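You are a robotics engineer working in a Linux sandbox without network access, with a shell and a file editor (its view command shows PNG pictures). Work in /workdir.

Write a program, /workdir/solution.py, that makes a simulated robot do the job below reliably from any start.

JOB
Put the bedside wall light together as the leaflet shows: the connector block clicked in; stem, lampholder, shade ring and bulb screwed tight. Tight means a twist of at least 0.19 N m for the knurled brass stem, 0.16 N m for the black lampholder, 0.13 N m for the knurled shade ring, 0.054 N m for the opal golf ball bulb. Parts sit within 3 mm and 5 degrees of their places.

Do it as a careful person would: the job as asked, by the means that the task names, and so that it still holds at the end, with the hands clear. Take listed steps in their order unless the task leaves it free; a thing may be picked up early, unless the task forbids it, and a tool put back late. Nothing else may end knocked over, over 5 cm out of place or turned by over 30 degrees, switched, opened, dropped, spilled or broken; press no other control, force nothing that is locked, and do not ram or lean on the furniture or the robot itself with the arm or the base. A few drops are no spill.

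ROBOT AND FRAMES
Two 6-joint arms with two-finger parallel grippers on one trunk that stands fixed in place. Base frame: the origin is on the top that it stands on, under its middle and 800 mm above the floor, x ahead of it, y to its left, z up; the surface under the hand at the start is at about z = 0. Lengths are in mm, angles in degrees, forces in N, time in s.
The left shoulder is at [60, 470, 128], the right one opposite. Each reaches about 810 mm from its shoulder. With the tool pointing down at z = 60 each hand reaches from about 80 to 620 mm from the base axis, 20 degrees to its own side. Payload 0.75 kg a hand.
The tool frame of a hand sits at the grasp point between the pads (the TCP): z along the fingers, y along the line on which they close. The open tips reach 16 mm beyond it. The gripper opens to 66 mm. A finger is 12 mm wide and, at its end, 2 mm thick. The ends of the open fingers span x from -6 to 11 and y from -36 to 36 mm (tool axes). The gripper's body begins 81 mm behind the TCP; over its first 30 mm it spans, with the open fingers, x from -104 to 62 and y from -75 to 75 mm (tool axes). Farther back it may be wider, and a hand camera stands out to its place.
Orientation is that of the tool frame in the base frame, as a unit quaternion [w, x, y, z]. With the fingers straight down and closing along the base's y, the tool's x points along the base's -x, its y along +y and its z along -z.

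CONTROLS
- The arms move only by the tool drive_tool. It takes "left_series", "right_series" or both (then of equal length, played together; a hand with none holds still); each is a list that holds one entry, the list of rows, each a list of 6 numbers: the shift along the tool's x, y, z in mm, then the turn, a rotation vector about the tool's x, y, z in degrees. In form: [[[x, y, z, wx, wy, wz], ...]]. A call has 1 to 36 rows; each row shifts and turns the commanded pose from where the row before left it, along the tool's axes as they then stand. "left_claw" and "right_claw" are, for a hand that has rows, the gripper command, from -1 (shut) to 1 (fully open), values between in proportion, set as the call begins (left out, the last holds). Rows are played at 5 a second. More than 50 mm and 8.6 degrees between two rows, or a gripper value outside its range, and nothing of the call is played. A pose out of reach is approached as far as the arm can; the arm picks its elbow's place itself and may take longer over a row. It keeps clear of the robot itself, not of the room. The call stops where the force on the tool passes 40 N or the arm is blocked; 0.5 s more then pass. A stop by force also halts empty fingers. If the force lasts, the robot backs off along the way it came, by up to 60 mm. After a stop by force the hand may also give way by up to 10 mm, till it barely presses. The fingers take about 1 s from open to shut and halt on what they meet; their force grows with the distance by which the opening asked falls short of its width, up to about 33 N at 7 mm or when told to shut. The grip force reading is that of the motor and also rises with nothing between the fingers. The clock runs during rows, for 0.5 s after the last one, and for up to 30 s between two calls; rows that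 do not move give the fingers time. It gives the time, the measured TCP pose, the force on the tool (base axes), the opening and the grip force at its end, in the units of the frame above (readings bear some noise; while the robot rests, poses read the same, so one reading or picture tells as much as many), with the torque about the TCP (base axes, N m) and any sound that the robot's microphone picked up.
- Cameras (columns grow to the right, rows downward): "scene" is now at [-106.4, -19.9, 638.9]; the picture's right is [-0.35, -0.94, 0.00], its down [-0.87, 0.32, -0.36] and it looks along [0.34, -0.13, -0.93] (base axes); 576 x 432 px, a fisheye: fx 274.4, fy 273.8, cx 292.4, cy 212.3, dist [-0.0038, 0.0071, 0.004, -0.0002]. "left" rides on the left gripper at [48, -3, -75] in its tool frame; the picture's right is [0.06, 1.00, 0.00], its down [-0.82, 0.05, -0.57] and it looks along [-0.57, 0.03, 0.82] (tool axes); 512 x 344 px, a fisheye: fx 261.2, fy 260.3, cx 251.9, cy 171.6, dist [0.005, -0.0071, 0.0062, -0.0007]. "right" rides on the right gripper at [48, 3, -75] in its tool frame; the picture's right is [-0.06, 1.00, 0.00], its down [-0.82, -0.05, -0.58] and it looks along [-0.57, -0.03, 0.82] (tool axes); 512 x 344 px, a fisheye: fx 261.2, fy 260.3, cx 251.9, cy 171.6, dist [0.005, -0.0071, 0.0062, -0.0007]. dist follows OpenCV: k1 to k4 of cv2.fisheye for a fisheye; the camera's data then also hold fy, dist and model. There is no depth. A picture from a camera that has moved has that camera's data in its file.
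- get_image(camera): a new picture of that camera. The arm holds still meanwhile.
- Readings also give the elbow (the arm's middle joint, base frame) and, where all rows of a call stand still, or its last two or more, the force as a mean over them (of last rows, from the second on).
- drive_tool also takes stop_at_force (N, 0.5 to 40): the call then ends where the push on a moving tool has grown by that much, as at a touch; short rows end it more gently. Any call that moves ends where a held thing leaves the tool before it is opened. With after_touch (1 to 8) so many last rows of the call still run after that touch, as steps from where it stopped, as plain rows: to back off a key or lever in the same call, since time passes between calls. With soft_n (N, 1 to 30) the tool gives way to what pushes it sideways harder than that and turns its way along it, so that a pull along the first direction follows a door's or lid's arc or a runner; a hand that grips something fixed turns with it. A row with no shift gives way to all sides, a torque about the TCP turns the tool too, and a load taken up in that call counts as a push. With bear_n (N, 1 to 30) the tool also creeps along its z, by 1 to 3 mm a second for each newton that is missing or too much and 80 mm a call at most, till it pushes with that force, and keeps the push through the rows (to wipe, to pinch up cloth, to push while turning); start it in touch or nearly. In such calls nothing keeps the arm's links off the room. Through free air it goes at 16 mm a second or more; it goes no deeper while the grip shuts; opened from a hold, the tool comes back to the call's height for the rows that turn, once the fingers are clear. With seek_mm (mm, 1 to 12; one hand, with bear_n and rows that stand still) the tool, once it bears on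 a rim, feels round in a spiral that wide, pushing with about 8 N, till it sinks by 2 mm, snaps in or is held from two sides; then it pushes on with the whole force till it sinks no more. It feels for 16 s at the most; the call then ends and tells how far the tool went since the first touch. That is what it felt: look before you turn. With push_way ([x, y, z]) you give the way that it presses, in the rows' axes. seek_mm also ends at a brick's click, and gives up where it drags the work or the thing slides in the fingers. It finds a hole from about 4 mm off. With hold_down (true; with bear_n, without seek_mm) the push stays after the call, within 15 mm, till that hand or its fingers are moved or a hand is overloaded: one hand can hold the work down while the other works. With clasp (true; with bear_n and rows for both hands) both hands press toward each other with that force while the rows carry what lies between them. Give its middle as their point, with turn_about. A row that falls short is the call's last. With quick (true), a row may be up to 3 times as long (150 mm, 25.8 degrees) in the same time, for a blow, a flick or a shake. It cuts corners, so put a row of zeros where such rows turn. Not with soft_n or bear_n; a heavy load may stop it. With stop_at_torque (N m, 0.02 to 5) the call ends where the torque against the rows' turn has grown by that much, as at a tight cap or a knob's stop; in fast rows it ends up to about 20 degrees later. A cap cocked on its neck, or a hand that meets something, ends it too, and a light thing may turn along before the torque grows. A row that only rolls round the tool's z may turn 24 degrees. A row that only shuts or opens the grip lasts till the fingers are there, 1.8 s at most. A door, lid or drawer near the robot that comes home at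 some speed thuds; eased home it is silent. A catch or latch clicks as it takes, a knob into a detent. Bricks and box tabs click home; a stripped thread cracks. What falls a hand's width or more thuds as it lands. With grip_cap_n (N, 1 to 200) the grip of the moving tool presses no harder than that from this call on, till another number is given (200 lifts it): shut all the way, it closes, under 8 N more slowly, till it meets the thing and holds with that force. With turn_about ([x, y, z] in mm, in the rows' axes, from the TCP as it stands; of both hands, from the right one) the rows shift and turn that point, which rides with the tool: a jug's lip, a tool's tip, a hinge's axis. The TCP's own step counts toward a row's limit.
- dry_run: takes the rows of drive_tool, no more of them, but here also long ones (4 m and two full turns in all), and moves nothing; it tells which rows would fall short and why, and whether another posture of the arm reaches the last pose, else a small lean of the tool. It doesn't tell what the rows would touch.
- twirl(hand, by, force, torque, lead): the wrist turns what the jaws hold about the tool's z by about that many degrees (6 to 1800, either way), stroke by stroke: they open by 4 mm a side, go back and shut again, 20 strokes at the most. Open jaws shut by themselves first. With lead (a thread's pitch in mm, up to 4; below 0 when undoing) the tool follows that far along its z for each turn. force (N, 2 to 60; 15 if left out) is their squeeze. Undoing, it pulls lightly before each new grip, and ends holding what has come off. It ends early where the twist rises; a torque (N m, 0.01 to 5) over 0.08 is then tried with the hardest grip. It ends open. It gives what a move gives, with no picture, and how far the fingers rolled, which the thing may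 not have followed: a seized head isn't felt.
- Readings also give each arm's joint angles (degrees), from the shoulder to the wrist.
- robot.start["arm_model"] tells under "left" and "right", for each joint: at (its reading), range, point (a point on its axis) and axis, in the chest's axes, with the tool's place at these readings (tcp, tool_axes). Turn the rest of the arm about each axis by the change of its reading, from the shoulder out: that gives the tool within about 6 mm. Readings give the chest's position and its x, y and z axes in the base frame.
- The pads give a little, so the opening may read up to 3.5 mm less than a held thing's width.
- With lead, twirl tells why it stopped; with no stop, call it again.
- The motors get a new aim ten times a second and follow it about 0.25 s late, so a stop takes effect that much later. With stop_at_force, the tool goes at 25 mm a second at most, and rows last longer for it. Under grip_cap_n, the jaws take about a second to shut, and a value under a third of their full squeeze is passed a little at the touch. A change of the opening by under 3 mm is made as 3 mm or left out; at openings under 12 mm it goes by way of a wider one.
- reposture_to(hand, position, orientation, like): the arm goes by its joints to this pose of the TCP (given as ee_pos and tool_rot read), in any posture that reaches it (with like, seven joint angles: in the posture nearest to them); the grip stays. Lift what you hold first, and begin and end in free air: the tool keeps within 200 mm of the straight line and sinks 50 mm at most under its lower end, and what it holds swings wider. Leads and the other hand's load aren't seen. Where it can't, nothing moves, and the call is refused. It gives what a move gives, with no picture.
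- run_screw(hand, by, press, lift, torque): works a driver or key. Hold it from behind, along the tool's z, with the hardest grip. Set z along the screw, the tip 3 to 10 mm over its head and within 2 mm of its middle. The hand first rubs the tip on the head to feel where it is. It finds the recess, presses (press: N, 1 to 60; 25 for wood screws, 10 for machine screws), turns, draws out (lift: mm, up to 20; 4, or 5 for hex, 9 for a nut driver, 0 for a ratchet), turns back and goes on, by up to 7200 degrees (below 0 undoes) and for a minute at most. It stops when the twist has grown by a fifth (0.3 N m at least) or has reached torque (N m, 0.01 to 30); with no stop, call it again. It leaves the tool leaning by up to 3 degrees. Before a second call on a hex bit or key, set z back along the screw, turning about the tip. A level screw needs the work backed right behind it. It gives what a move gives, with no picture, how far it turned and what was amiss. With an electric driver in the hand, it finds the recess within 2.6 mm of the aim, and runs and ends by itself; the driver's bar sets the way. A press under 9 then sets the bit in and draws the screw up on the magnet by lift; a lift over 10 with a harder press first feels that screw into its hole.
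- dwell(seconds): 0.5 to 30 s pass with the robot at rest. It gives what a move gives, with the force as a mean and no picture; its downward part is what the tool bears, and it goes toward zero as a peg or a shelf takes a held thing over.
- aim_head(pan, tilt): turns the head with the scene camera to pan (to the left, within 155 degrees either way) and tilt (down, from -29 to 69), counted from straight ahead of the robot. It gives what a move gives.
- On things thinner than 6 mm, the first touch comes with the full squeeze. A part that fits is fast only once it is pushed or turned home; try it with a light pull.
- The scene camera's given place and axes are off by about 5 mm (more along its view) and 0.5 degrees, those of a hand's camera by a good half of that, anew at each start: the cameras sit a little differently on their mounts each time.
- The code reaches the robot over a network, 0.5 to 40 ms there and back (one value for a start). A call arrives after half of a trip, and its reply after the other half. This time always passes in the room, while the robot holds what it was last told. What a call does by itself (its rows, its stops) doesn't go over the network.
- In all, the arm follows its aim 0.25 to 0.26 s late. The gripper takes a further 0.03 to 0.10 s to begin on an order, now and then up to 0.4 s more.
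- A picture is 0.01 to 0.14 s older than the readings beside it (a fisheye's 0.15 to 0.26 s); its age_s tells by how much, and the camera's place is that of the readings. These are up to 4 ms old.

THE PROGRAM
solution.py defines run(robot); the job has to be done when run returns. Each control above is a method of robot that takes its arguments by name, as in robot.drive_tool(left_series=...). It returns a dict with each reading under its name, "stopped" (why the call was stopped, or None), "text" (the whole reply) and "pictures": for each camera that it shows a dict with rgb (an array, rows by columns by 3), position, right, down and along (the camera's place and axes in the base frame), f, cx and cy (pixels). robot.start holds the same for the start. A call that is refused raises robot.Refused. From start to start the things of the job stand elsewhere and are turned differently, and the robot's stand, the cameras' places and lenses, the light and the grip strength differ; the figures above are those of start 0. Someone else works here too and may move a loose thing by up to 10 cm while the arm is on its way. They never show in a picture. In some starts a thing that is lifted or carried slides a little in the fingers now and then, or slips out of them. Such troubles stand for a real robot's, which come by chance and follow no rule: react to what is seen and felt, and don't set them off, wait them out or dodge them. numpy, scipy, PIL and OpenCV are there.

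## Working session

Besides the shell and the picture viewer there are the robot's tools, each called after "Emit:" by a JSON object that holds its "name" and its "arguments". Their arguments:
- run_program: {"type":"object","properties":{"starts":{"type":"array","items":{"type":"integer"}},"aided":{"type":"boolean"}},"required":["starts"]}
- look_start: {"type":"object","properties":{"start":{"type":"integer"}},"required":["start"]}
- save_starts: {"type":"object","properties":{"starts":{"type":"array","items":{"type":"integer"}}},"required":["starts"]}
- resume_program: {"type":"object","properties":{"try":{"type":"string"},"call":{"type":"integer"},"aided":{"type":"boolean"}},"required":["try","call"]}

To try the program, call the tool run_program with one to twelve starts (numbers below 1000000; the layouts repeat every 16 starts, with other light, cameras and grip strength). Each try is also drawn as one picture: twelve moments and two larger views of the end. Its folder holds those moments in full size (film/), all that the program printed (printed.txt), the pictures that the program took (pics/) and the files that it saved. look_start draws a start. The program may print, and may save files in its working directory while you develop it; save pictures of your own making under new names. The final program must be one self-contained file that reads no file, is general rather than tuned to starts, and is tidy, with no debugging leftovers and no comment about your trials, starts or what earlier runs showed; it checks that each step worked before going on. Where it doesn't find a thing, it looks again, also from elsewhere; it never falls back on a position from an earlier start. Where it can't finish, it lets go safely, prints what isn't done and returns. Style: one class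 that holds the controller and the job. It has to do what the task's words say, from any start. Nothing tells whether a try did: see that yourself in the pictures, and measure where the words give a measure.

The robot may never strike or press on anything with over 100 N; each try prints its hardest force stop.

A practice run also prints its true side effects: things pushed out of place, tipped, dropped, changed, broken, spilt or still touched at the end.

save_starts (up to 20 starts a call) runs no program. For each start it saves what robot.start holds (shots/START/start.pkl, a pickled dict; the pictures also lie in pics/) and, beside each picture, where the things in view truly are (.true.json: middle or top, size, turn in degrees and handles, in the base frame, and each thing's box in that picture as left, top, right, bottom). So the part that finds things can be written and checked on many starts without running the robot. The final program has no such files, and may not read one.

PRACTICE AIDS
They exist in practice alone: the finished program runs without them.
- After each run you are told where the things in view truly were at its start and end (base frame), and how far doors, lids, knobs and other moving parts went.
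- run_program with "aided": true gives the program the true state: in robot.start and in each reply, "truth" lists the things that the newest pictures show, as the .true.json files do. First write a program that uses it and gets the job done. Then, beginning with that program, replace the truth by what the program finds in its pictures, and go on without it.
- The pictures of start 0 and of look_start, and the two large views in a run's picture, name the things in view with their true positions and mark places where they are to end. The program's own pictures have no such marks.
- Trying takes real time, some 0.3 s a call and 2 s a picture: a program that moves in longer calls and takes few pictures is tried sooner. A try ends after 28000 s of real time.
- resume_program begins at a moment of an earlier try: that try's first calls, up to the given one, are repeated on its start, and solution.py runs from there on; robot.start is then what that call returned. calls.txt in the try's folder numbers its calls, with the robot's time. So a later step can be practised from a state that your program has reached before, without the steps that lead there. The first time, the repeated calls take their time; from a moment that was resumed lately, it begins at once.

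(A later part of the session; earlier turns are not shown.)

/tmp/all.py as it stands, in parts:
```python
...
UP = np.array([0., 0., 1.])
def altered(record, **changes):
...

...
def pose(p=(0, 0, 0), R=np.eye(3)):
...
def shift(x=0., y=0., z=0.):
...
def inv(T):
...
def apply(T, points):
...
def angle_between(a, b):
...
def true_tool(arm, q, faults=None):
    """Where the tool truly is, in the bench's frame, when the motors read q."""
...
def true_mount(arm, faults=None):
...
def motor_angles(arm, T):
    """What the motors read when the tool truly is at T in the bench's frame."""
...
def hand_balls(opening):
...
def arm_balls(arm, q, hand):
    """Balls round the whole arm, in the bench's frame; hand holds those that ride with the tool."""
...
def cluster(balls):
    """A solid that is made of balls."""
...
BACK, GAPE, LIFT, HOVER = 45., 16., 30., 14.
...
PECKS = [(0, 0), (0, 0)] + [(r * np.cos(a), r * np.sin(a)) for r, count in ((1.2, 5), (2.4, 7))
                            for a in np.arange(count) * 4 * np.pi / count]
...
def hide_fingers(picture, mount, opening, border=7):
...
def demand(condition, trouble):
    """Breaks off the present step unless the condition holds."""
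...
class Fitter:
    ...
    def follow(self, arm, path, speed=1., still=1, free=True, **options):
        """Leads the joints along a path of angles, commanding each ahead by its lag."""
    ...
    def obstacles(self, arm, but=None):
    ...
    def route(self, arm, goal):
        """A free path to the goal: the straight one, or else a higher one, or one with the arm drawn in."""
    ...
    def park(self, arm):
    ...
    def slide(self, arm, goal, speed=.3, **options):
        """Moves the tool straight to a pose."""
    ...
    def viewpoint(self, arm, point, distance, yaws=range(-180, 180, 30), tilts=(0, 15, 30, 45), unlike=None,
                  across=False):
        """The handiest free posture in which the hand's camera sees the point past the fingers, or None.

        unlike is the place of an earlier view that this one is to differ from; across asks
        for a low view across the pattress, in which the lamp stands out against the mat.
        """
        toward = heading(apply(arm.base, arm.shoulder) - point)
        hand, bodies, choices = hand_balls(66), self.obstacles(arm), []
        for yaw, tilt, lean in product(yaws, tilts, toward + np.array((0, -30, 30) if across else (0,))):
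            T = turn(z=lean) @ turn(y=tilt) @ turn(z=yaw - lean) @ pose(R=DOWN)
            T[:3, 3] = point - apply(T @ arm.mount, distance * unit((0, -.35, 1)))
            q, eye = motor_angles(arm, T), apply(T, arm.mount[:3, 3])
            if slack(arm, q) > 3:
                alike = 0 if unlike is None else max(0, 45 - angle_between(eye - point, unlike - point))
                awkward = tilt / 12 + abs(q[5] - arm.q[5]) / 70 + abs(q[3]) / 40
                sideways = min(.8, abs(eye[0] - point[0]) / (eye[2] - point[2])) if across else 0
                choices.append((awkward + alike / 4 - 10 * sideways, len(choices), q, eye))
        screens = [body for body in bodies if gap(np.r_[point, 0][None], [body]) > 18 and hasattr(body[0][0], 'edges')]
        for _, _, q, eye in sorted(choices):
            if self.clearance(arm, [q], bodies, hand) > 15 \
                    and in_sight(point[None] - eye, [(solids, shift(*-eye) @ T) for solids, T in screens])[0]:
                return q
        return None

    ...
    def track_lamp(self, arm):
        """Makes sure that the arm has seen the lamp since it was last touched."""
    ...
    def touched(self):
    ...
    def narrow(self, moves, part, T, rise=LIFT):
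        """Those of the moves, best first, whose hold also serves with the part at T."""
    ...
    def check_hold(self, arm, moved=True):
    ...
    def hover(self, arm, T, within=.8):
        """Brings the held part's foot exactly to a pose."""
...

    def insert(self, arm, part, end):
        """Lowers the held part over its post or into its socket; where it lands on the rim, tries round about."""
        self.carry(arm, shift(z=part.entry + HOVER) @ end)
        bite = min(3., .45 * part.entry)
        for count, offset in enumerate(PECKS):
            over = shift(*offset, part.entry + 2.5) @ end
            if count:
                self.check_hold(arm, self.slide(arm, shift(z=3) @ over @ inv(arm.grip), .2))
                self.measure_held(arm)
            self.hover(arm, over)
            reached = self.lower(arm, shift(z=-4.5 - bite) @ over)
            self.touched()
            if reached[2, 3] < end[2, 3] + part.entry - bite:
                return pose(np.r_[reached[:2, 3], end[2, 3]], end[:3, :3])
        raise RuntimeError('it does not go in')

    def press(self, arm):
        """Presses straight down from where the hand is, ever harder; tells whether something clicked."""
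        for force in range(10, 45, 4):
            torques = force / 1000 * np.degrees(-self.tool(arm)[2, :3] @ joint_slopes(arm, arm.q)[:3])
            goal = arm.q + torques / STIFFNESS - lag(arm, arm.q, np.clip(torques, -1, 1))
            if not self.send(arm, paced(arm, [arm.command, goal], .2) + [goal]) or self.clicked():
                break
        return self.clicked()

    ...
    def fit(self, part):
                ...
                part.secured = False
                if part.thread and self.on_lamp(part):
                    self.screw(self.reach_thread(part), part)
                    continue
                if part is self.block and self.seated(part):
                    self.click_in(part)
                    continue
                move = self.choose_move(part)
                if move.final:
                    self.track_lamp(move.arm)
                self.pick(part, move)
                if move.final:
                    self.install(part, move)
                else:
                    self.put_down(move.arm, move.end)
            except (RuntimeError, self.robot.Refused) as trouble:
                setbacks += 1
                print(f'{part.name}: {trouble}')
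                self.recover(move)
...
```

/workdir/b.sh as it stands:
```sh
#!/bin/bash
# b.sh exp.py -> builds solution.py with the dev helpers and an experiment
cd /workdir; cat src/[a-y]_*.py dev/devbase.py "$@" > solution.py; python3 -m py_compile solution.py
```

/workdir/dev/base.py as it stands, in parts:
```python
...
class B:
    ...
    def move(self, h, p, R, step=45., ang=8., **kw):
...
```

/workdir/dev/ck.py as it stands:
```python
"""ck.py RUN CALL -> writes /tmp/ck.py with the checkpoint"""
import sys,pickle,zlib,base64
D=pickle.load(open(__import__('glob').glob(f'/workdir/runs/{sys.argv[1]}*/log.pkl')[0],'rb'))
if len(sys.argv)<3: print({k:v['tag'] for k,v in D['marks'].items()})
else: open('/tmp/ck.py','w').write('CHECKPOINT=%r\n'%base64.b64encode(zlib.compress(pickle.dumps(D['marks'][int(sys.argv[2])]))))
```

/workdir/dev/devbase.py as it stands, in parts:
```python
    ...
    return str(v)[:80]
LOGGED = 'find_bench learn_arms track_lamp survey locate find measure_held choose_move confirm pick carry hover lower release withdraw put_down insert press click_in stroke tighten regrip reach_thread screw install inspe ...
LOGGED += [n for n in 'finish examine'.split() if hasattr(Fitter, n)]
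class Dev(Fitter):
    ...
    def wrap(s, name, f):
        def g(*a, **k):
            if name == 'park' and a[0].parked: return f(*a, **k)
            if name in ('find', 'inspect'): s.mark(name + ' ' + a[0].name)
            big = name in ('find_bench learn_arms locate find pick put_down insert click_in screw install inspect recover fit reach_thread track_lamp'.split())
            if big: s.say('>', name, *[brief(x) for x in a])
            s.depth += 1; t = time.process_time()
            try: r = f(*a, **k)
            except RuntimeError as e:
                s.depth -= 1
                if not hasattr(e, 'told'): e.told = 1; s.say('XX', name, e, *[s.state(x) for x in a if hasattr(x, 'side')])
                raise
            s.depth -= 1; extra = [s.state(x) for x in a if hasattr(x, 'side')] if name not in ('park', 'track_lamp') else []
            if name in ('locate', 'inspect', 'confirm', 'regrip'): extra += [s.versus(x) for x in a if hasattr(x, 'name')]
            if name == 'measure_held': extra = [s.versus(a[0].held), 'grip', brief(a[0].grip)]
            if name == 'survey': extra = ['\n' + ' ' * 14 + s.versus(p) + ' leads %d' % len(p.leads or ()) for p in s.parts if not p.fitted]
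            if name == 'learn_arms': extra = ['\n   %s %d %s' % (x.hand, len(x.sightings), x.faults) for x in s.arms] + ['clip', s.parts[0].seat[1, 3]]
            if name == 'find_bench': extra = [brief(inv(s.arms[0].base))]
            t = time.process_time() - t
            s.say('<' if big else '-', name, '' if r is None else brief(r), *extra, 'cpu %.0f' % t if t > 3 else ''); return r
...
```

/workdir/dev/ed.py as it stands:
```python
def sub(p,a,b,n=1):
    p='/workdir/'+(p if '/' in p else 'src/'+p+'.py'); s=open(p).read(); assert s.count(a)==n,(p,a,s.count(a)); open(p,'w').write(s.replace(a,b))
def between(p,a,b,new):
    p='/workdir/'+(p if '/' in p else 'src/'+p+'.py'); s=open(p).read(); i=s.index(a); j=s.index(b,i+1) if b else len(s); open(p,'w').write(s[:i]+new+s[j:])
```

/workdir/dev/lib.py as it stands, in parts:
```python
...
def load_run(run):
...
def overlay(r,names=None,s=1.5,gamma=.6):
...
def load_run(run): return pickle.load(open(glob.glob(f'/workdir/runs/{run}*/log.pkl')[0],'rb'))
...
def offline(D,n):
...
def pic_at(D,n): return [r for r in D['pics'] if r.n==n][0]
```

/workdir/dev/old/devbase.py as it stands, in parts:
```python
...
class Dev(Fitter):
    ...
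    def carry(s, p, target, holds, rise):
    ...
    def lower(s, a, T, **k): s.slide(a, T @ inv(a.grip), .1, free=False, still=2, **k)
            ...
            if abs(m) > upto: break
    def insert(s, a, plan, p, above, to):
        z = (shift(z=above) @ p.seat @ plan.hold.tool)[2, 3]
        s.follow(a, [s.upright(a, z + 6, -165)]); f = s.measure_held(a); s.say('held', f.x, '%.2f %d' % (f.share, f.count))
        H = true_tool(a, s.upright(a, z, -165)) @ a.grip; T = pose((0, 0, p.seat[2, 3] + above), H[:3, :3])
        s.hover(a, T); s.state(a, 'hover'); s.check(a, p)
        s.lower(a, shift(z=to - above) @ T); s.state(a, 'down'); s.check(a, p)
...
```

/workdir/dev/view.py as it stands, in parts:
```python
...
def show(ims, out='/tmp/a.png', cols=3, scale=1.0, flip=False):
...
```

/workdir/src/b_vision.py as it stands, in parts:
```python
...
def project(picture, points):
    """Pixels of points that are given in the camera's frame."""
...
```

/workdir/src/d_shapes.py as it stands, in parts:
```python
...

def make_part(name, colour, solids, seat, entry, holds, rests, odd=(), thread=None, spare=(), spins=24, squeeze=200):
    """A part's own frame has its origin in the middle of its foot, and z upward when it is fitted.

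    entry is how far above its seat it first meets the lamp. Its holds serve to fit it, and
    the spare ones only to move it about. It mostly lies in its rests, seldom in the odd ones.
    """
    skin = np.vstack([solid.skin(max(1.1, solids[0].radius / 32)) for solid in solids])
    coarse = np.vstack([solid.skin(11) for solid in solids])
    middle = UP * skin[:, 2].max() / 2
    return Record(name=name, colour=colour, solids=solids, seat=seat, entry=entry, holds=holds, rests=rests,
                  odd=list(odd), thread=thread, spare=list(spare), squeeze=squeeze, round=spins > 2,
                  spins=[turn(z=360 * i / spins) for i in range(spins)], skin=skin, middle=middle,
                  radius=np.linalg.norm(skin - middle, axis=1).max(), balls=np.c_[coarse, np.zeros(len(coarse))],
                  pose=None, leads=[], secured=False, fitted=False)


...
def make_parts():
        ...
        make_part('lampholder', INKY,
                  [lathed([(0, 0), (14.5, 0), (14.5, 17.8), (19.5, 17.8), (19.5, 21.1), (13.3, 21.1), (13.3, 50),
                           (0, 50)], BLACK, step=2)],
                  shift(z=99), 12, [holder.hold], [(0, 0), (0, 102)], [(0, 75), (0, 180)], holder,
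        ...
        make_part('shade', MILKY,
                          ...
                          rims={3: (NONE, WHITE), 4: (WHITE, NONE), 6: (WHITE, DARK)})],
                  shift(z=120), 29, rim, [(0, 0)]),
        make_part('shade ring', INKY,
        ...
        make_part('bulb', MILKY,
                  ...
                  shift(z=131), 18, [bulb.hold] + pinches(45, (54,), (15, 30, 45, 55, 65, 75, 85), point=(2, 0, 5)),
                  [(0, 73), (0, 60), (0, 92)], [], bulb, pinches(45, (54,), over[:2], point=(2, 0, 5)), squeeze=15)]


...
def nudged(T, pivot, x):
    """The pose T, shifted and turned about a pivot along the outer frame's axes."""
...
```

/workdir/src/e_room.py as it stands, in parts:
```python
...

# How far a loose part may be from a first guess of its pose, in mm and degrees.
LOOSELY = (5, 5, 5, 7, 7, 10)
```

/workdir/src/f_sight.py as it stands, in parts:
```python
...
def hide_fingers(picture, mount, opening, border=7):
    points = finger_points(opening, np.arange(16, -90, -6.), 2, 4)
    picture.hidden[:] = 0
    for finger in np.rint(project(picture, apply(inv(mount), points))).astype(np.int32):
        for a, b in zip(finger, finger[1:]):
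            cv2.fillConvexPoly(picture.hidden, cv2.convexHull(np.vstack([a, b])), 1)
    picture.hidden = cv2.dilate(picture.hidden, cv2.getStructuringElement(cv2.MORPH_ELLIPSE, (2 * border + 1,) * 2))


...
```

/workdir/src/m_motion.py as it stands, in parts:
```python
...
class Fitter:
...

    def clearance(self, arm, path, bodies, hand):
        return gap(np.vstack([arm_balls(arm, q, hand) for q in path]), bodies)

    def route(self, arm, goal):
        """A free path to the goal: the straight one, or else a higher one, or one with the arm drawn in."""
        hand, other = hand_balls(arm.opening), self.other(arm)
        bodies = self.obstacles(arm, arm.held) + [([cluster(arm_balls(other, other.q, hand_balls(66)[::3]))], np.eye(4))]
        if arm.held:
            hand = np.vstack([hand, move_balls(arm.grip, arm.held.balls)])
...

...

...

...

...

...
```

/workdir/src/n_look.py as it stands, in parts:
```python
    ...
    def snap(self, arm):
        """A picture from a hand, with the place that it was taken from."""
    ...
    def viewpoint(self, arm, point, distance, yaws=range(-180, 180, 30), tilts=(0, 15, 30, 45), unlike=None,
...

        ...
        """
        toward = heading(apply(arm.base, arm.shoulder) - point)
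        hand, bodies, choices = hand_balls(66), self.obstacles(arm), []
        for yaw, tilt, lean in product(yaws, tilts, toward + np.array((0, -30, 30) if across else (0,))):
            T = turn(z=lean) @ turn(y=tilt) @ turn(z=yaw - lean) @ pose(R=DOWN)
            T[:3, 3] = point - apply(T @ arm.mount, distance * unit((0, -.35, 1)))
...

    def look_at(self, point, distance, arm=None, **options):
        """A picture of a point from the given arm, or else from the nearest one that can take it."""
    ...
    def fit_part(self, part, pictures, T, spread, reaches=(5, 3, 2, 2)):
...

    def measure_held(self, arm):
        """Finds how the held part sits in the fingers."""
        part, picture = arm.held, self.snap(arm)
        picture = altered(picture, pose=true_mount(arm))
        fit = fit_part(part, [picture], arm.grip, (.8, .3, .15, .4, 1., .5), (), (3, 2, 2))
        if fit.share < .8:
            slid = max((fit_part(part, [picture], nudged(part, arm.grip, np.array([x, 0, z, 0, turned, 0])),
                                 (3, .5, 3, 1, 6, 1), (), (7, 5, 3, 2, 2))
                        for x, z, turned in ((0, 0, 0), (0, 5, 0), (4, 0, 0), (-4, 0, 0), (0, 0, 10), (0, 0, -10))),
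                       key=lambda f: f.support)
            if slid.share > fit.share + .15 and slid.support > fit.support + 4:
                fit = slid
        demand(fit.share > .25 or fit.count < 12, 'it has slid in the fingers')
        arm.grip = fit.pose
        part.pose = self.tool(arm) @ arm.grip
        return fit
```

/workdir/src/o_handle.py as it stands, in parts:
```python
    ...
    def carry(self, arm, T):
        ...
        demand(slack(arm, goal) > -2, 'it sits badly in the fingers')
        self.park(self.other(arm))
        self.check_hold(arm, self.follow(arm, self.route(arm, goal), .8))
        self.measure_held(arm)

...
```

View /workdir/start0/pics/000_scene.png

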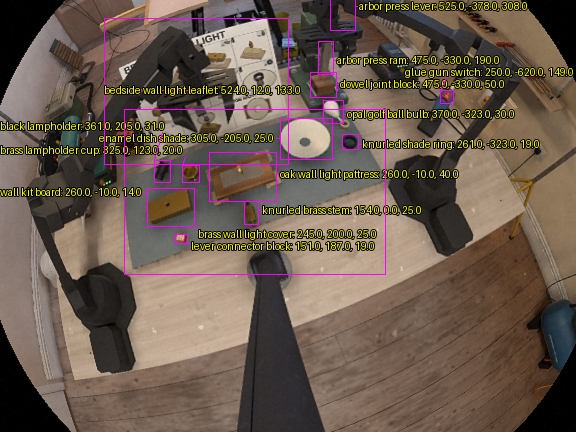

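```bash
cd /workdir && cat > /tmp/t.py <<'E'
exec(open('dev/lib.py').read())
D=load_run('022')
print([ (r.n,r.hand) for r in D['pics']][:20])
ims=[overlay(pic_at(D,n),['none'],s=1.6,gamma=.8) for n in (379,385,387,399)]
show(ims,cols=2)
E
python3 /tmp/t.py
```

```text
[(368, 'scene'), (370, 'right'), (372, 'right'), (374, 'right'), (376, 'right'), (379, 'right'), (385, 'right'), (387, 'right'), (399, 'right'), (401, 'right'), (403, 'right'), (405, 'right'), (407, 'right'), (409, 'right'), (411, 'scene'), (413, 'right'), (415, 'right'), (417, 'right'), (419, 'right'), (421, 'right')]
```

View /tmp/a.png

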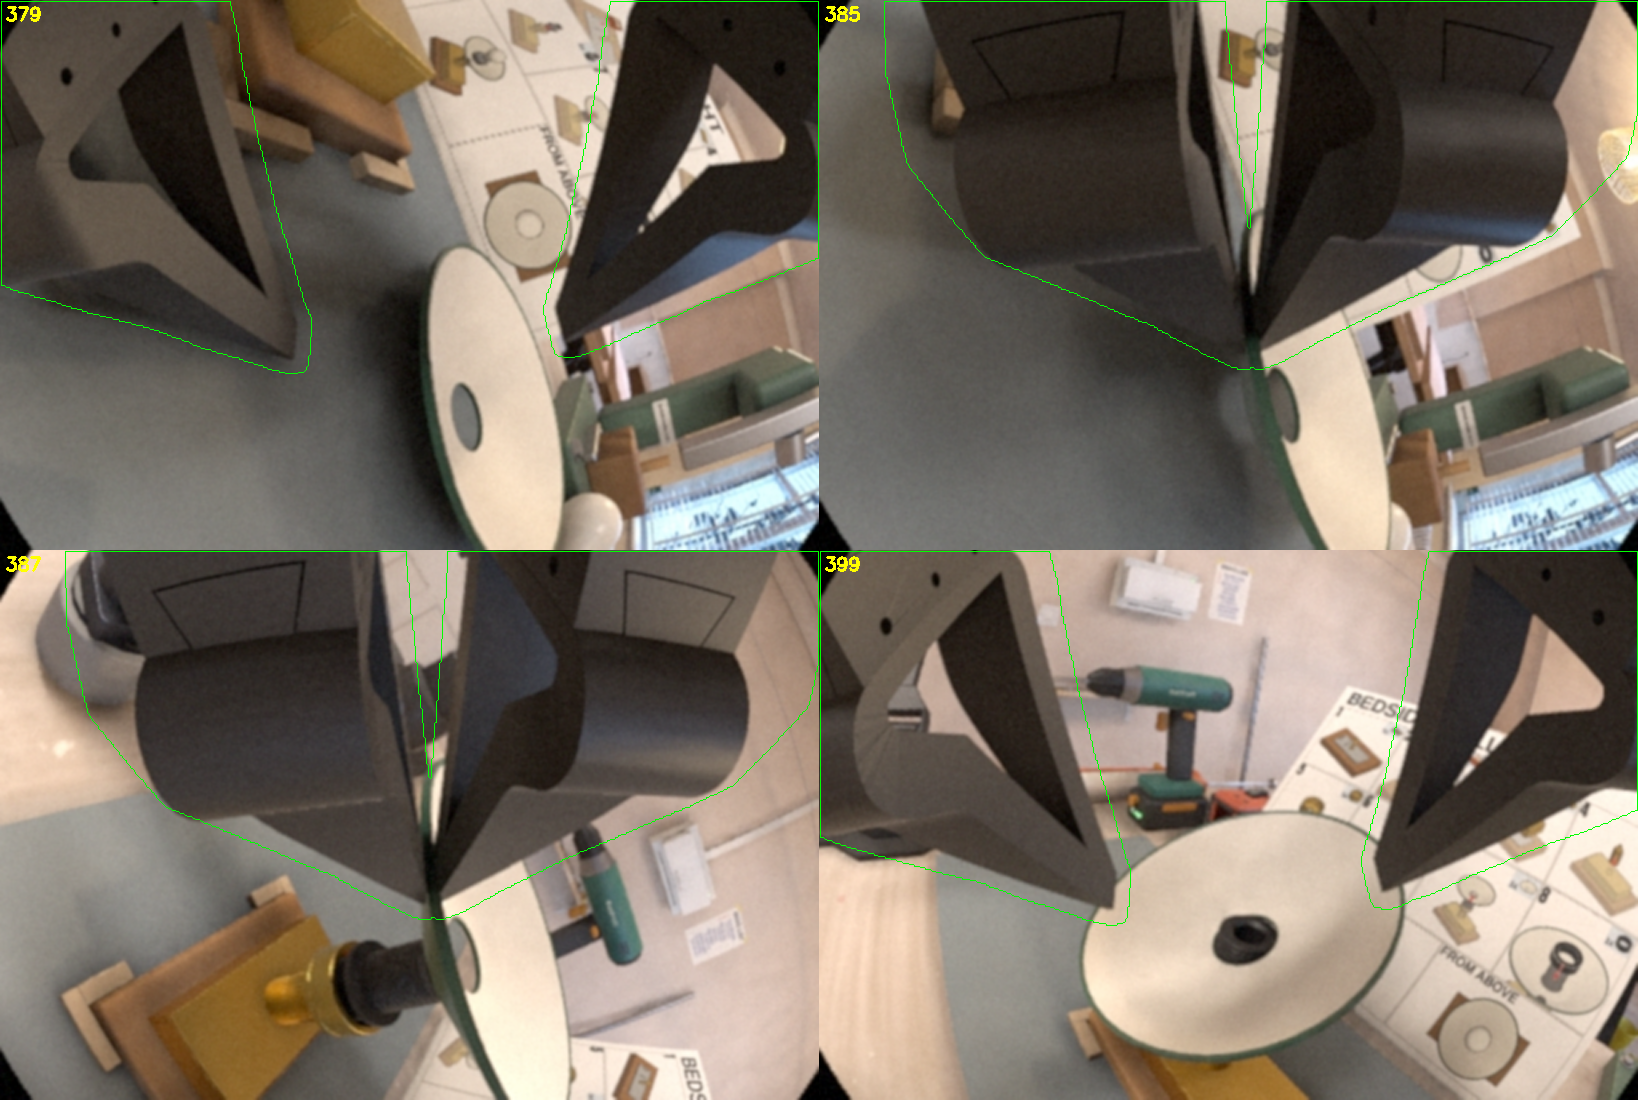

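```bash
cd /workdir && cat > /tmp/e.py <<'E'
exec(open('dev/ed.py').read())
sub('d_shapes','''def make_part(name, colour, solids, seat, entry, holds, rests, odd=(), thread=None, spare=(), spins=24, squeeze=200):
''','''def make_part(name, colour, solids, seat, entry, holds, rests, odd=(), thread=None, spare=(), spins=24, squeeze=200,
              watched=False):
''')
sub('d_shapes','''It mostly lies in its rests, seldom in the odd ones.
''','''It mostly lies in its rests, seldom in the odd ones.
    A watched part shows badly to the hand that holds it, so the other hand looks on.
''')
sub('d_shapes','''squeeze=squeeze, round=spins > 2,
''','''squeeze=squeeze, watched=watched, round=spins > 2,
''')
sub('d_shapes','''shift(z=120), 29, rim, [(0, 0)]),''','''shift(z=120), 29, rim, [(0, 0)], watched=True),''')
sub('d_shapes','''point=(2, 0, 5)), squeeze=15)]''','''point=(2, 0, 5)), squeeze=15,
                  watched=True)]''')
sub('e_room','''# How far a loose part may be''','''# The point of the tool about which a held part swings, and ways in which it may have slid.
PINCH = np.array([2., 0., 10.])
SLIDES = np.array([(x, 0, z, 0, turned, 0) for x, z, turned in
                   ((0, 0, 0), (0, 5, 0), (4, 0, 0), (-4, 0, 0), (0, 0, 10), (0, 0, -10))], float)

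# How far a loose part may be''')
sub('m_motion','''    def clearance(self''','''    def bulk(self, arm):
        return [cluster(arm_balls(arm, arm.q, hand_balls(arm.opening)[::3]))], np.eye(4)

    def clearance(self''')
sub('m_motion','''        hand, other = hand_balls(arm.opening), self.other(arm)
        bodies = self.obstacles(arm, arm.held) + [([cluster(arm_balls(other, other.q, hand_balls(66)[::3]))], np.eye(4))]
''','''        hand, bodies = hand_balls(arm.opening), self.obstacles(arm, arm.held) + [self.bulk(self.other(arm))]
''')
sub('m_motion','''        self.park(self.other(arm))
        demand(self.follow(arm, self.route(arm, goal), .8 if''','''        if not self.other(arm).held:
            self.park(self.other(arm))
        demand(self.follow(arm, self.route(arm, goal), .8 if''')
sub('n_look','''        hand, bodies, choices = hand_balls(66), self.obstacles(arm), []
''','''        hand, bodies, choices = hand_balls(66), self.obstacles(arm), []
        bodies += [self.bulk(other) for other in self.arms if other.held]
''')
between('n_look','    def measure_held',None,'''    def measure_held(self, arm):
        """Finds how the held part sits in the fingers."""
        part = arm.held
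        part.pose = self.tool(arm) @ arm.grip
        if part.watched:
            return None
        picture = altered(self.snap(arm), pose=true_mount(arm))
        fit = fit_part(part, [picture], arm.grip, (.8, .3, .15, .4, 1., .5), (), (3, 2, 2))
        if fit.share < .8:
            slid = max((fit_part(part, [picture], nudged(arm.grip, apply(arm.grip, part.middle), x), (3, .5, 3, 1, 6, 1), (),
                                 (7, 5, 3, 2, 2)) for x in SLIDES), key=lambda f: f.support)
            if slid.share > fit.share + .15 and slid.support > fit.support + 4:
                fit = slid
        demand(fit.share > .25 or fit.count < 12, 'it has slid in the fingers')
        arm.grip = fit.pose
        part.pose = self.tool(arm) @ arm.grip
        return fit

    def watch(self, arm):
        """Measures the part that one hand holds over the lamp with the other hand's camera."""
        part, other, tool = arm.held, self.other(arm), self.tool(arm)
        if other.parked:
            self.look_at(part.pose[:3, 3], 125 + part.radius, other, tilts=(20, 35, 50, 65), slope=part.slope)
        demand(not other.parked, 'the other hand can not watch it')
        picture = self.snap(other)
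        hide_fingers(picture, inv(tool) @ picture.pose, arm.opening, 4)
        fit = max((self.fit_part(part, [picture], tool @ nudged(arm.grip, PINCH, x), (3, 3, 3, 5, 5, 5), (8, 5, 3, 2, 2))
                   for x in SLIDES), key=lambda f: f.support)
        demand(fit.share > .45, 'it has slid in the fingers')
        part.pose, arm.grip = fit.pose, inv(tool) @ fit.pose
        return fit
''')
sub('f_sight','''    picture.hidden[:] = 0
    for finger in np.rint(project(picture, apply(inv(mount), points))).astype(np.int32):
        for a, b in zip(finger, finger[1:]):
            cv2.fillConvexPoly(picture.hidden, cv2.convexHull(np.vstack([a, b])), 1)
    picture.hidden = cv2.dilate(picture.hidden, cv2''','''    hidden = np.zeros_like(picture.hidden)
    for finger in np.rint(project(picture, apply(inv(mount), points))).astype(np.int32):
        for a, b in zip(finger, finger[1:]):
            cv2.fillConvexPoly(hidden, cv2.convexHull(np.vstack([a, b])), 1)
    picture.hidden |= cv2.dilate(hidden, cv2''')
E
python3 /tmp/e.py; grep -n "def viewpoint" -A26 src/n_look.py | head -5
```

```text
33:    def viewpoint(self, arm, point, distance, yaws=range(-180, 180, 30), tilts=(0, 15, 30, 45), unlike=None,
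34-                  across=False):
35-        """The handiest free posture in which the hand's camera sees the point past the fingers, or None.
36-
37-        unlike is the place of an earlier view that this one is to differ from; across asks
```

```bash
cd /workdir && cat > /tmp/e.py <<'E'
exec(open('dev/ed.py').read())
sub('d_shapes','watched=False):','watched=0):')
sub('d_shapes','''    A watched part shows badly to the hand that holds it, so the other hand looks on.
''','''    Where it shows badly to the hand that holds it, it is watched at this angle from the vertical.
''')
sub('d_shapes','[(0, 0)], watched=True)','[(0, 0)], watched=35)')
sub('d_shapes','watched=True)]','watched=65)]')
sub('n_look','slope=part.slope','slope=part.watched')
sub('n_look','''                  across=False):''','''                  across=False, slope=None):''')
sub('n_look','''in which the lamp stands out against the mat.
''','''in which the lamp stands out against the mat; slope
        is the wanted angle between the view and the vertical.
''')
sub('n_look','''                choices.append((awkward + alike / 4 - 10 * sideways,''','''                steep = 0 if slope is None else abs(angle_between(eye - point, UP) - slope)
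                choices.append((awkward + alike / 4 + steep / 3 - 10 * sideways,''')
between('p_job','    def insert(','    def press(','''    def insert(self, arm, part, end):
        """Lowers the held part over its post or into its socket; where it lands on the rim, tries round about."""
        self.carry(arm, shift(z=part.entry + HOVER) @ end)
        bite, measure = min(3., .45 * part.entry), self.watch if part.watched else self.measure_held
        for count, offset in enumerate(PECKS):
            over = shift(*offset, part.entry + 2.5) @ end
            if count:
                self.check_hold(arm, self.slide(arm, shift(z=3) @ over @ inv(arm.grip), .2))
            if part.watched and not count:
                self.watch(arm)
                self.hover(arm, shift(z=4) @ over, 1.5)
            if part.watched or count:
                measure(arm)
            self.hover(arm, over)
            self.lower(arm, shift(z=-4.5 - bite) @ over)
            if part.watched:
                self.watch(arm)
            self.touched()
            if part.pose[2, 3] < end[2, 3] + part.entry - bite:
                self.park(self.other(arm))
                return end if part.watched else pose(np.r_[part.pose[:2, 3], end[2, 3]], end[:3, :3])
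        raise RuntimeError('it does not go in')

''')
sub('p_job','''                if move.final:
                    self.track_lamp(move.arm)
''','''                for arm in (self.other(move.arm), move.arm)[not part.watched:] if move.final else ():
                    self.track_lamp(arm)
''')
sub('dev/devbase.py',"find measure_held choose","find measure_held watch choose")
sub('dev/devbase.py',"if name == 'measure_held':","if name in ('measure_held', 'watch'):")
E
python3 /tmp/e.py; cat > /tmp/t.py <<'E'
exec(open('dev/lib.py').read())
for run in ('021_start0','021_start1','021_start5','021_start8'):
    D=load_run(run); n=max(D['marks']); s=offline(D,n)
    for part in s.parts[5:]:
        if not part.watched: part.pose=part.seat; continue
        for arm in s.arms:
            moves=[m for m in s.narrow(s.moves(part.holds),part,part.seat,part.entry+HOVER) if m.arm is arm]
            for m in moves[:1]+moves[-1:]:
                o=s.other(arm); keep=part.pose
                part.pose=shift(z=part.entry+HOVER)@m.poses[0]; arm.held=part; arm.grip=inv(m.hold.tool); arm.q=motor_angles(arm,part.pose@m.hold.tool); arm.opening=m.hold.width; o.q=o.home
                for sc in (1,1.25,1.6):
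                    q=s.viewpoint(o,part.pose[:3,3],sc*(125+part.radius),tilts=(20,35,50,65),slope=part.watched)
                    if q is not None: break
                if q is None: print(run,part.name,arm.hand,m.hold.tilt,'NONE')
                else:
                    eye=(true_tool(o,q)@true_mount(o))[:3,3]
                    try: r=len(s.route(o,q))
                    except RuntimeError as e: r=e
                    print(run,part.name,arm.hand,m.hold.tilt,'sc',sc,'eye',eye.round(),'slope %.0f'%angle_between(eye-part.pose[:3,3],UP),'q',q.round(),'toolz',true_tool(arm,arm.q)[:3,2],r)
                arm.held=None; arm.q=arm.home; arm.opening=66; part.pose=keep
        part.pose=part.seat
E
python3 /tmp/t.py
```

```text
021_start0 shade left 58 sc 1 eye [ -59. -100.  321.] slope 36 q [67.  6. 78.  0. 76.  5.] toolz [-0.   -0.85 -0.53] 3
021_start0 shade left 52 sc 1 eye [ -59. -100.  321.] slope 36 q [67.  6. 78.  0. 76.  5.] toolz [ 0.56 -0.56 -0.62] 3
021_start0 shade right 58 sc 1 eye [-25. 112. 323.] slope 36 q [ 68.  11.  71.  -2.  79. -17.] toolz [-0.73  0.42 -0.53] 3
021_start0 shade right 52 sc 1 eye [-25. 112. 323.] slope 36 q [ 68.  11.  71.  -2.  79. -17.] toolz [ 0.56  0.56 -0.62] 3
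021_start0 bulb left 15 sc 1 eye [ -49. -141.  230.] slope 66 q [ 68. -12. 119.  -4.  22. -21.] toolz [ 0.07 -0.25 -0.97] 3
021_start0 bulb left 85 sc 1 eye [ -49. -141.  230.] slope 66 q [ 68. -12. 119.  -4.  22. -21.] toolz [-0.86 -0.5  -0.09] 3
021_start0 bulb right 0 sc 1 eye [-42. 144. 232.] slope 65 q [ 68.  -7. 114.  -4.  24. -15.] toolz [ 0.  0. -1.] 3
021_start0 bulb right 85 sc 1 eye [-42. 144. 232.] slope 65 q [ 68.  -7. 114.  -4.  24. -15.] toolz [-0.86  0.5  -0.09] 3
021_start1 shade left 58 sc 1 eye [-63. -99. 322.] slope 36 q [59.  3. 81. -1. 77. -4.] toolz [-0.   -0.85 -0.53] 3
021_start1 shade left 52 sc 1 eye [-63. -99. 322.] slope 36 q [59.  3. 81. -1. 77. -4.] toolz [ 0.56 -0.56 -0.62] 3
021_start1 shade right 58 sc 1 eye [-55. 100. 322.] slope 35 q [65. 26. 47. -1. 87.  4.] toolz [-0.6   0.6  -0.53] 3
021_start1 shade right 52 sc 1 eye [-55. 100. 322.] slope 35 q [65. 26. 47. -1. 87.  4.] toolz [ 0.68  0.39 -0.62] 3
021_start1 bulb left 30 sc 1 eye [ -80. -128.  229.] slope 66 q [ 58. -14. 121.   1.  25.  -6.] toolz [ 0.25 -0.43 -0.87] 3
021_start1 bulb left 75 sc 1 eye [ -80. -128.  229.] slope 66 q [ 58. -14. 121.   1.  25.  -6.] toolz [-0.25 -0.93 -0.26] 3
021_start1 bulb right 0 sc 1 eye [-68. 132. 231.] slope 65 q [ 65.   5. 100.   1.  26.   2.] toolz [ 0.  0. -1.] 3
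021_start1 bulb right 85 sc 1 eye [-68. 132. 231.] slope 65 q [ 65.   5. 100.   1.  26.   2.] toolz [-0.7   0.7  -0.09] 3
021_start5 shade left 58 sc 1 eye [ -58. -108.  323.] slope 37 q [65. 36. 31.  1. 94.  2.] toolz [ 0.   -0.85 -0.53] 5
021_start5 shade left 52 sc 1 eye [ -58. -108.  323.] slope 37 q [65. 36. 31.  1. 94.  2.] toolz [ 0.76 -0.2  -0.62] 5
021_start5 shade right 58 sc 1 eye [-64.  99. 327.] slope 36 q [57. -2. 88. -3. 76. -1.] toolz [-0.22  0.82 -0.53] 3
021_start5 shade right 52 sc 1 eye [-64.  99. 327.] slope 36 q [57. -2. 88. -3. 76. -1.] toolz [ 0.56  0.56 -0.62] 3
021_start5 bulb left 0 sc 1 eye [ -71. -140.  227.] slope 68 q [65. 10. 94.  2. 28.  0.] toolz [ 0. -0. -1.] 3
021_start5 bulb left 85 sc 1 eye [ -71. -140.  227.] slope 68 q [65. 10. 94.  2. 28.  0.] toolz [-0.7  -0.7  -0.09] 3
021_start5 bulb right 30 sc 1 eye [-84. 130. 233.] slope 66 q [ 56. -19. 126.   1.  25.  -5.] toolz [ 0.25  0.43 -0.87] 3
021_start5 bulb right 85 sc 1 eye [-84. 130. 233.] slope 66 q [ 56. -19. 126.   1.  25.  -5.] toolz [-0.7   0.7  -0.09] 3
021_start8 shade left 58 sc 1 eye [-59. -99. 323.] slope 36 q [66. 21. 57. -4. 80. -0.] toolz [-0.   -0.85 -0.53] 3
021_start8 shade left 52 sc 1 eye [-59. -99. 323.] slope 36 q [66. 21. 57. -4. 80. -0.] toolz [ 0.68 -0.39 -0.62] 3
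021_start8 shade right 58 sc 1 eye [-59.  94. 318.] slope 36 q [61.  5. 78. -2. 76.  4.] toolz [-0.22  0.82 -0.53] 3
021_start8 shade right 52 sc 1 eye [-59.  94. 318.] slope 36 q [61.  5. 78. -2. 76.  4.] toolz [ 0.56  0.56 -0.62] 3
021_start8 bulb left 0 sc 1 eye [ -74. -131.  230.] slope 66 q [ 67.   1. 106. -10.  22.   5.] toolz [ 0. -0. -1.] 3
021_start8 bulb left 85 sc 1 eye [ -74. -131.  230.] slope 66 q [ 67.   1. 106. -10.  22.   5.] toolz [-0.86 -0.5  -0.09] 3
021_start8 bulb right 15 sc 1 eye [-75. 123. 228.] slope 66 q [ 61. -12. 119.  -2.  23.   3.] toolz [ 0.13  0.22 -0.97] 3
021_start8 bulb right 85 sc 1 eye [-75. 123. 228.] slope 66 q [ 61. -12. 119.  -2.  23.   3.] toolz [-0.7   0.7  -0.09] 3
```

```bash
cd /workdir && cat > /tmp/e.py <<'E'
exec(open('dev/ed.py').read())
between('n_look','''        if other.parked:
            self.look_at(part.pose''','''        hide_fingers(picture, inv(tool)''','''        picture = self.snap(other) if not other.parked else \\
            self.look_at(part.pose[:3, 3], 125 + part.radius, other, tilts=(20, 35, 50, 65), slope=part.watched)
        demand(picture, 'the other hand can not watch it')
''')
E
python3 /tmp/e.py; echo "Dev.fails=3" > /tmp/x.py; python3 dev/ck.py 021_start0 365; ./b.sh /tmp/ck.py /tmp/x.py
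```

```text
(no output)
```

Emit:
{"name": "resume_program", "arguments": {"try": "021_start0", "call": 365, "aided": true}}

```text
start 0: the program ran to its end; ended at 1254 s after 243 calls; force stops 0; side effects: none; picture: runs/023_start0/film.png
truly, at the start (base frame, mm): brass wall light cover middle [245.0, 200.0, 25.0], turned -90.0 degrees; brass lampholder cup middle [325.0, 123.0, 20.0], turned -23.0 degrees; enamel dish shade middle [305.0, -205.0, 25.0], turned -90.0 degrees; lever connector block middle [151.0, 187.0, 19.0], turned -117.0 degrees; knurled brass stem middle [154.0, 0.0, 25.0], turned -1.0 degrees; black lampholder middle [361.0, 205.0, 31.0], turned 139.0 degrees; knurled shade ring middle [261.0, -323.0, 19.0], turned -8.0 degrees; opal golf ball bulb middle [370.0, -323.0, 30.0], turned 170.0 degrees; arbor press ram middle [475.0, -330.0, 190.0], slid to -0.0 (shut 0.0, open 40.0); fluted dowel middle [475.0, -330.0, 82.0], slid to 0.0 (shut 0.0, open 25.0); arbor press lever middle [525.0, -378.0, 308.0], turned to -0.0 degrees (shut 0.0, open 100.0); oak wall light pattress middle [260.0, -10.0, 40.0], turned -90.0 degrees; dowel joint block middle [475.0, -330.0, 50.0], turned -90.0 degrees; wall kit board middle [260.0, -10.0, 14.0], turned -90.0 degrees; bedside wall light leaflet middle [524.0, 12.0, 133.0], turned -90.0 degrees; glue gun switch middle [250.0, -620.0, 149.0], turned to -8.0 degrees (shut -8.0, open 8.0)
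truly, at the end (base frame, mm): brass wall light cover middle [259.0, -11.0, 43.0], turned -90.0 degrees; enamel dish shade middle [259.0, -11.0, 132.0], turned -19.0 degrees; knurled brass stem middle [259.0, -11.0, 83.0], turned -174.0 degrees; black lampholder middle [259.0, -11.0, 124.0], turned -21.0 degrees; knurled shade ring middle [259.0, -11.0, 129.0], turned -162.0 degrees; opal golf ball bulb middle [174.0, -166.0, 30.0], turned 60.0 degrees; drill driver chuck middle [337.0, 410.0, 208.0], turned to -0.0 degrees (shut 0.0, open 360.0); glue gun switch middle [250.0, -620.0, 149.0], turned to -8.0 degrees (shut -8.0, open 8.0); glue gun trigger middle [241.0, -604.0, 85.0], slid to -0.0 (shut 0.0, open 12.0); oak wall light pattress middle [259.0, -11.0, 40.0], turned -90.0 degrees; wall kit board middle [260.0, -10.0, 14.0], turned -90.0 degrees
truly, parts that move: arbor press ram slides from 0 (shut) to 40 (open) mm: -0 at the start, -0 to -0 on the way, -0 at the end; fluted dowel slides from 0 (shut) to 25 (open) mm: 0 at the start, 0 to 0 on the way, 0 at the end; arbor press lever turns from 0 (shut) to 100 (open) degrees: -0 at the start, -0 to -0 on the way, -0 at the end; glue gun switch turns from -8 (shut) to 8 (open) degrees: -8 at the start, -8 to -8 on the way, -8 at the end; drill driver chuck turns from 0 (shut) to 360 (open) degrees: -0 at the start, -0 to -0 on the way, -0 at the end; glue gun trigger slides from 0 (shut) to 12 (open) mm: -0 at the start, -0 to -0 on the way, -0 at the end; drill driver trigger slides from 0 (shut) to 8 (open) mm: -0 at the start, -0 to -0 on the way, -0 at the end; laser level switch turns from -8 (shut) to 8 (open) degrees: -8 at the start, -8 to -8 on the way, -8 at the end
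connector block: fitted
brass cover: fitted
stem: fitted
cup: fitted
lampholder: fitted
shade: fitted
shade ring: it is no longer on its thread
shade ring: fitted
bulb: it has slid in the fingers
bulb: it slipped out of the fingers
Stopped: dev: too many setbacks.
Not done: bulb.
```

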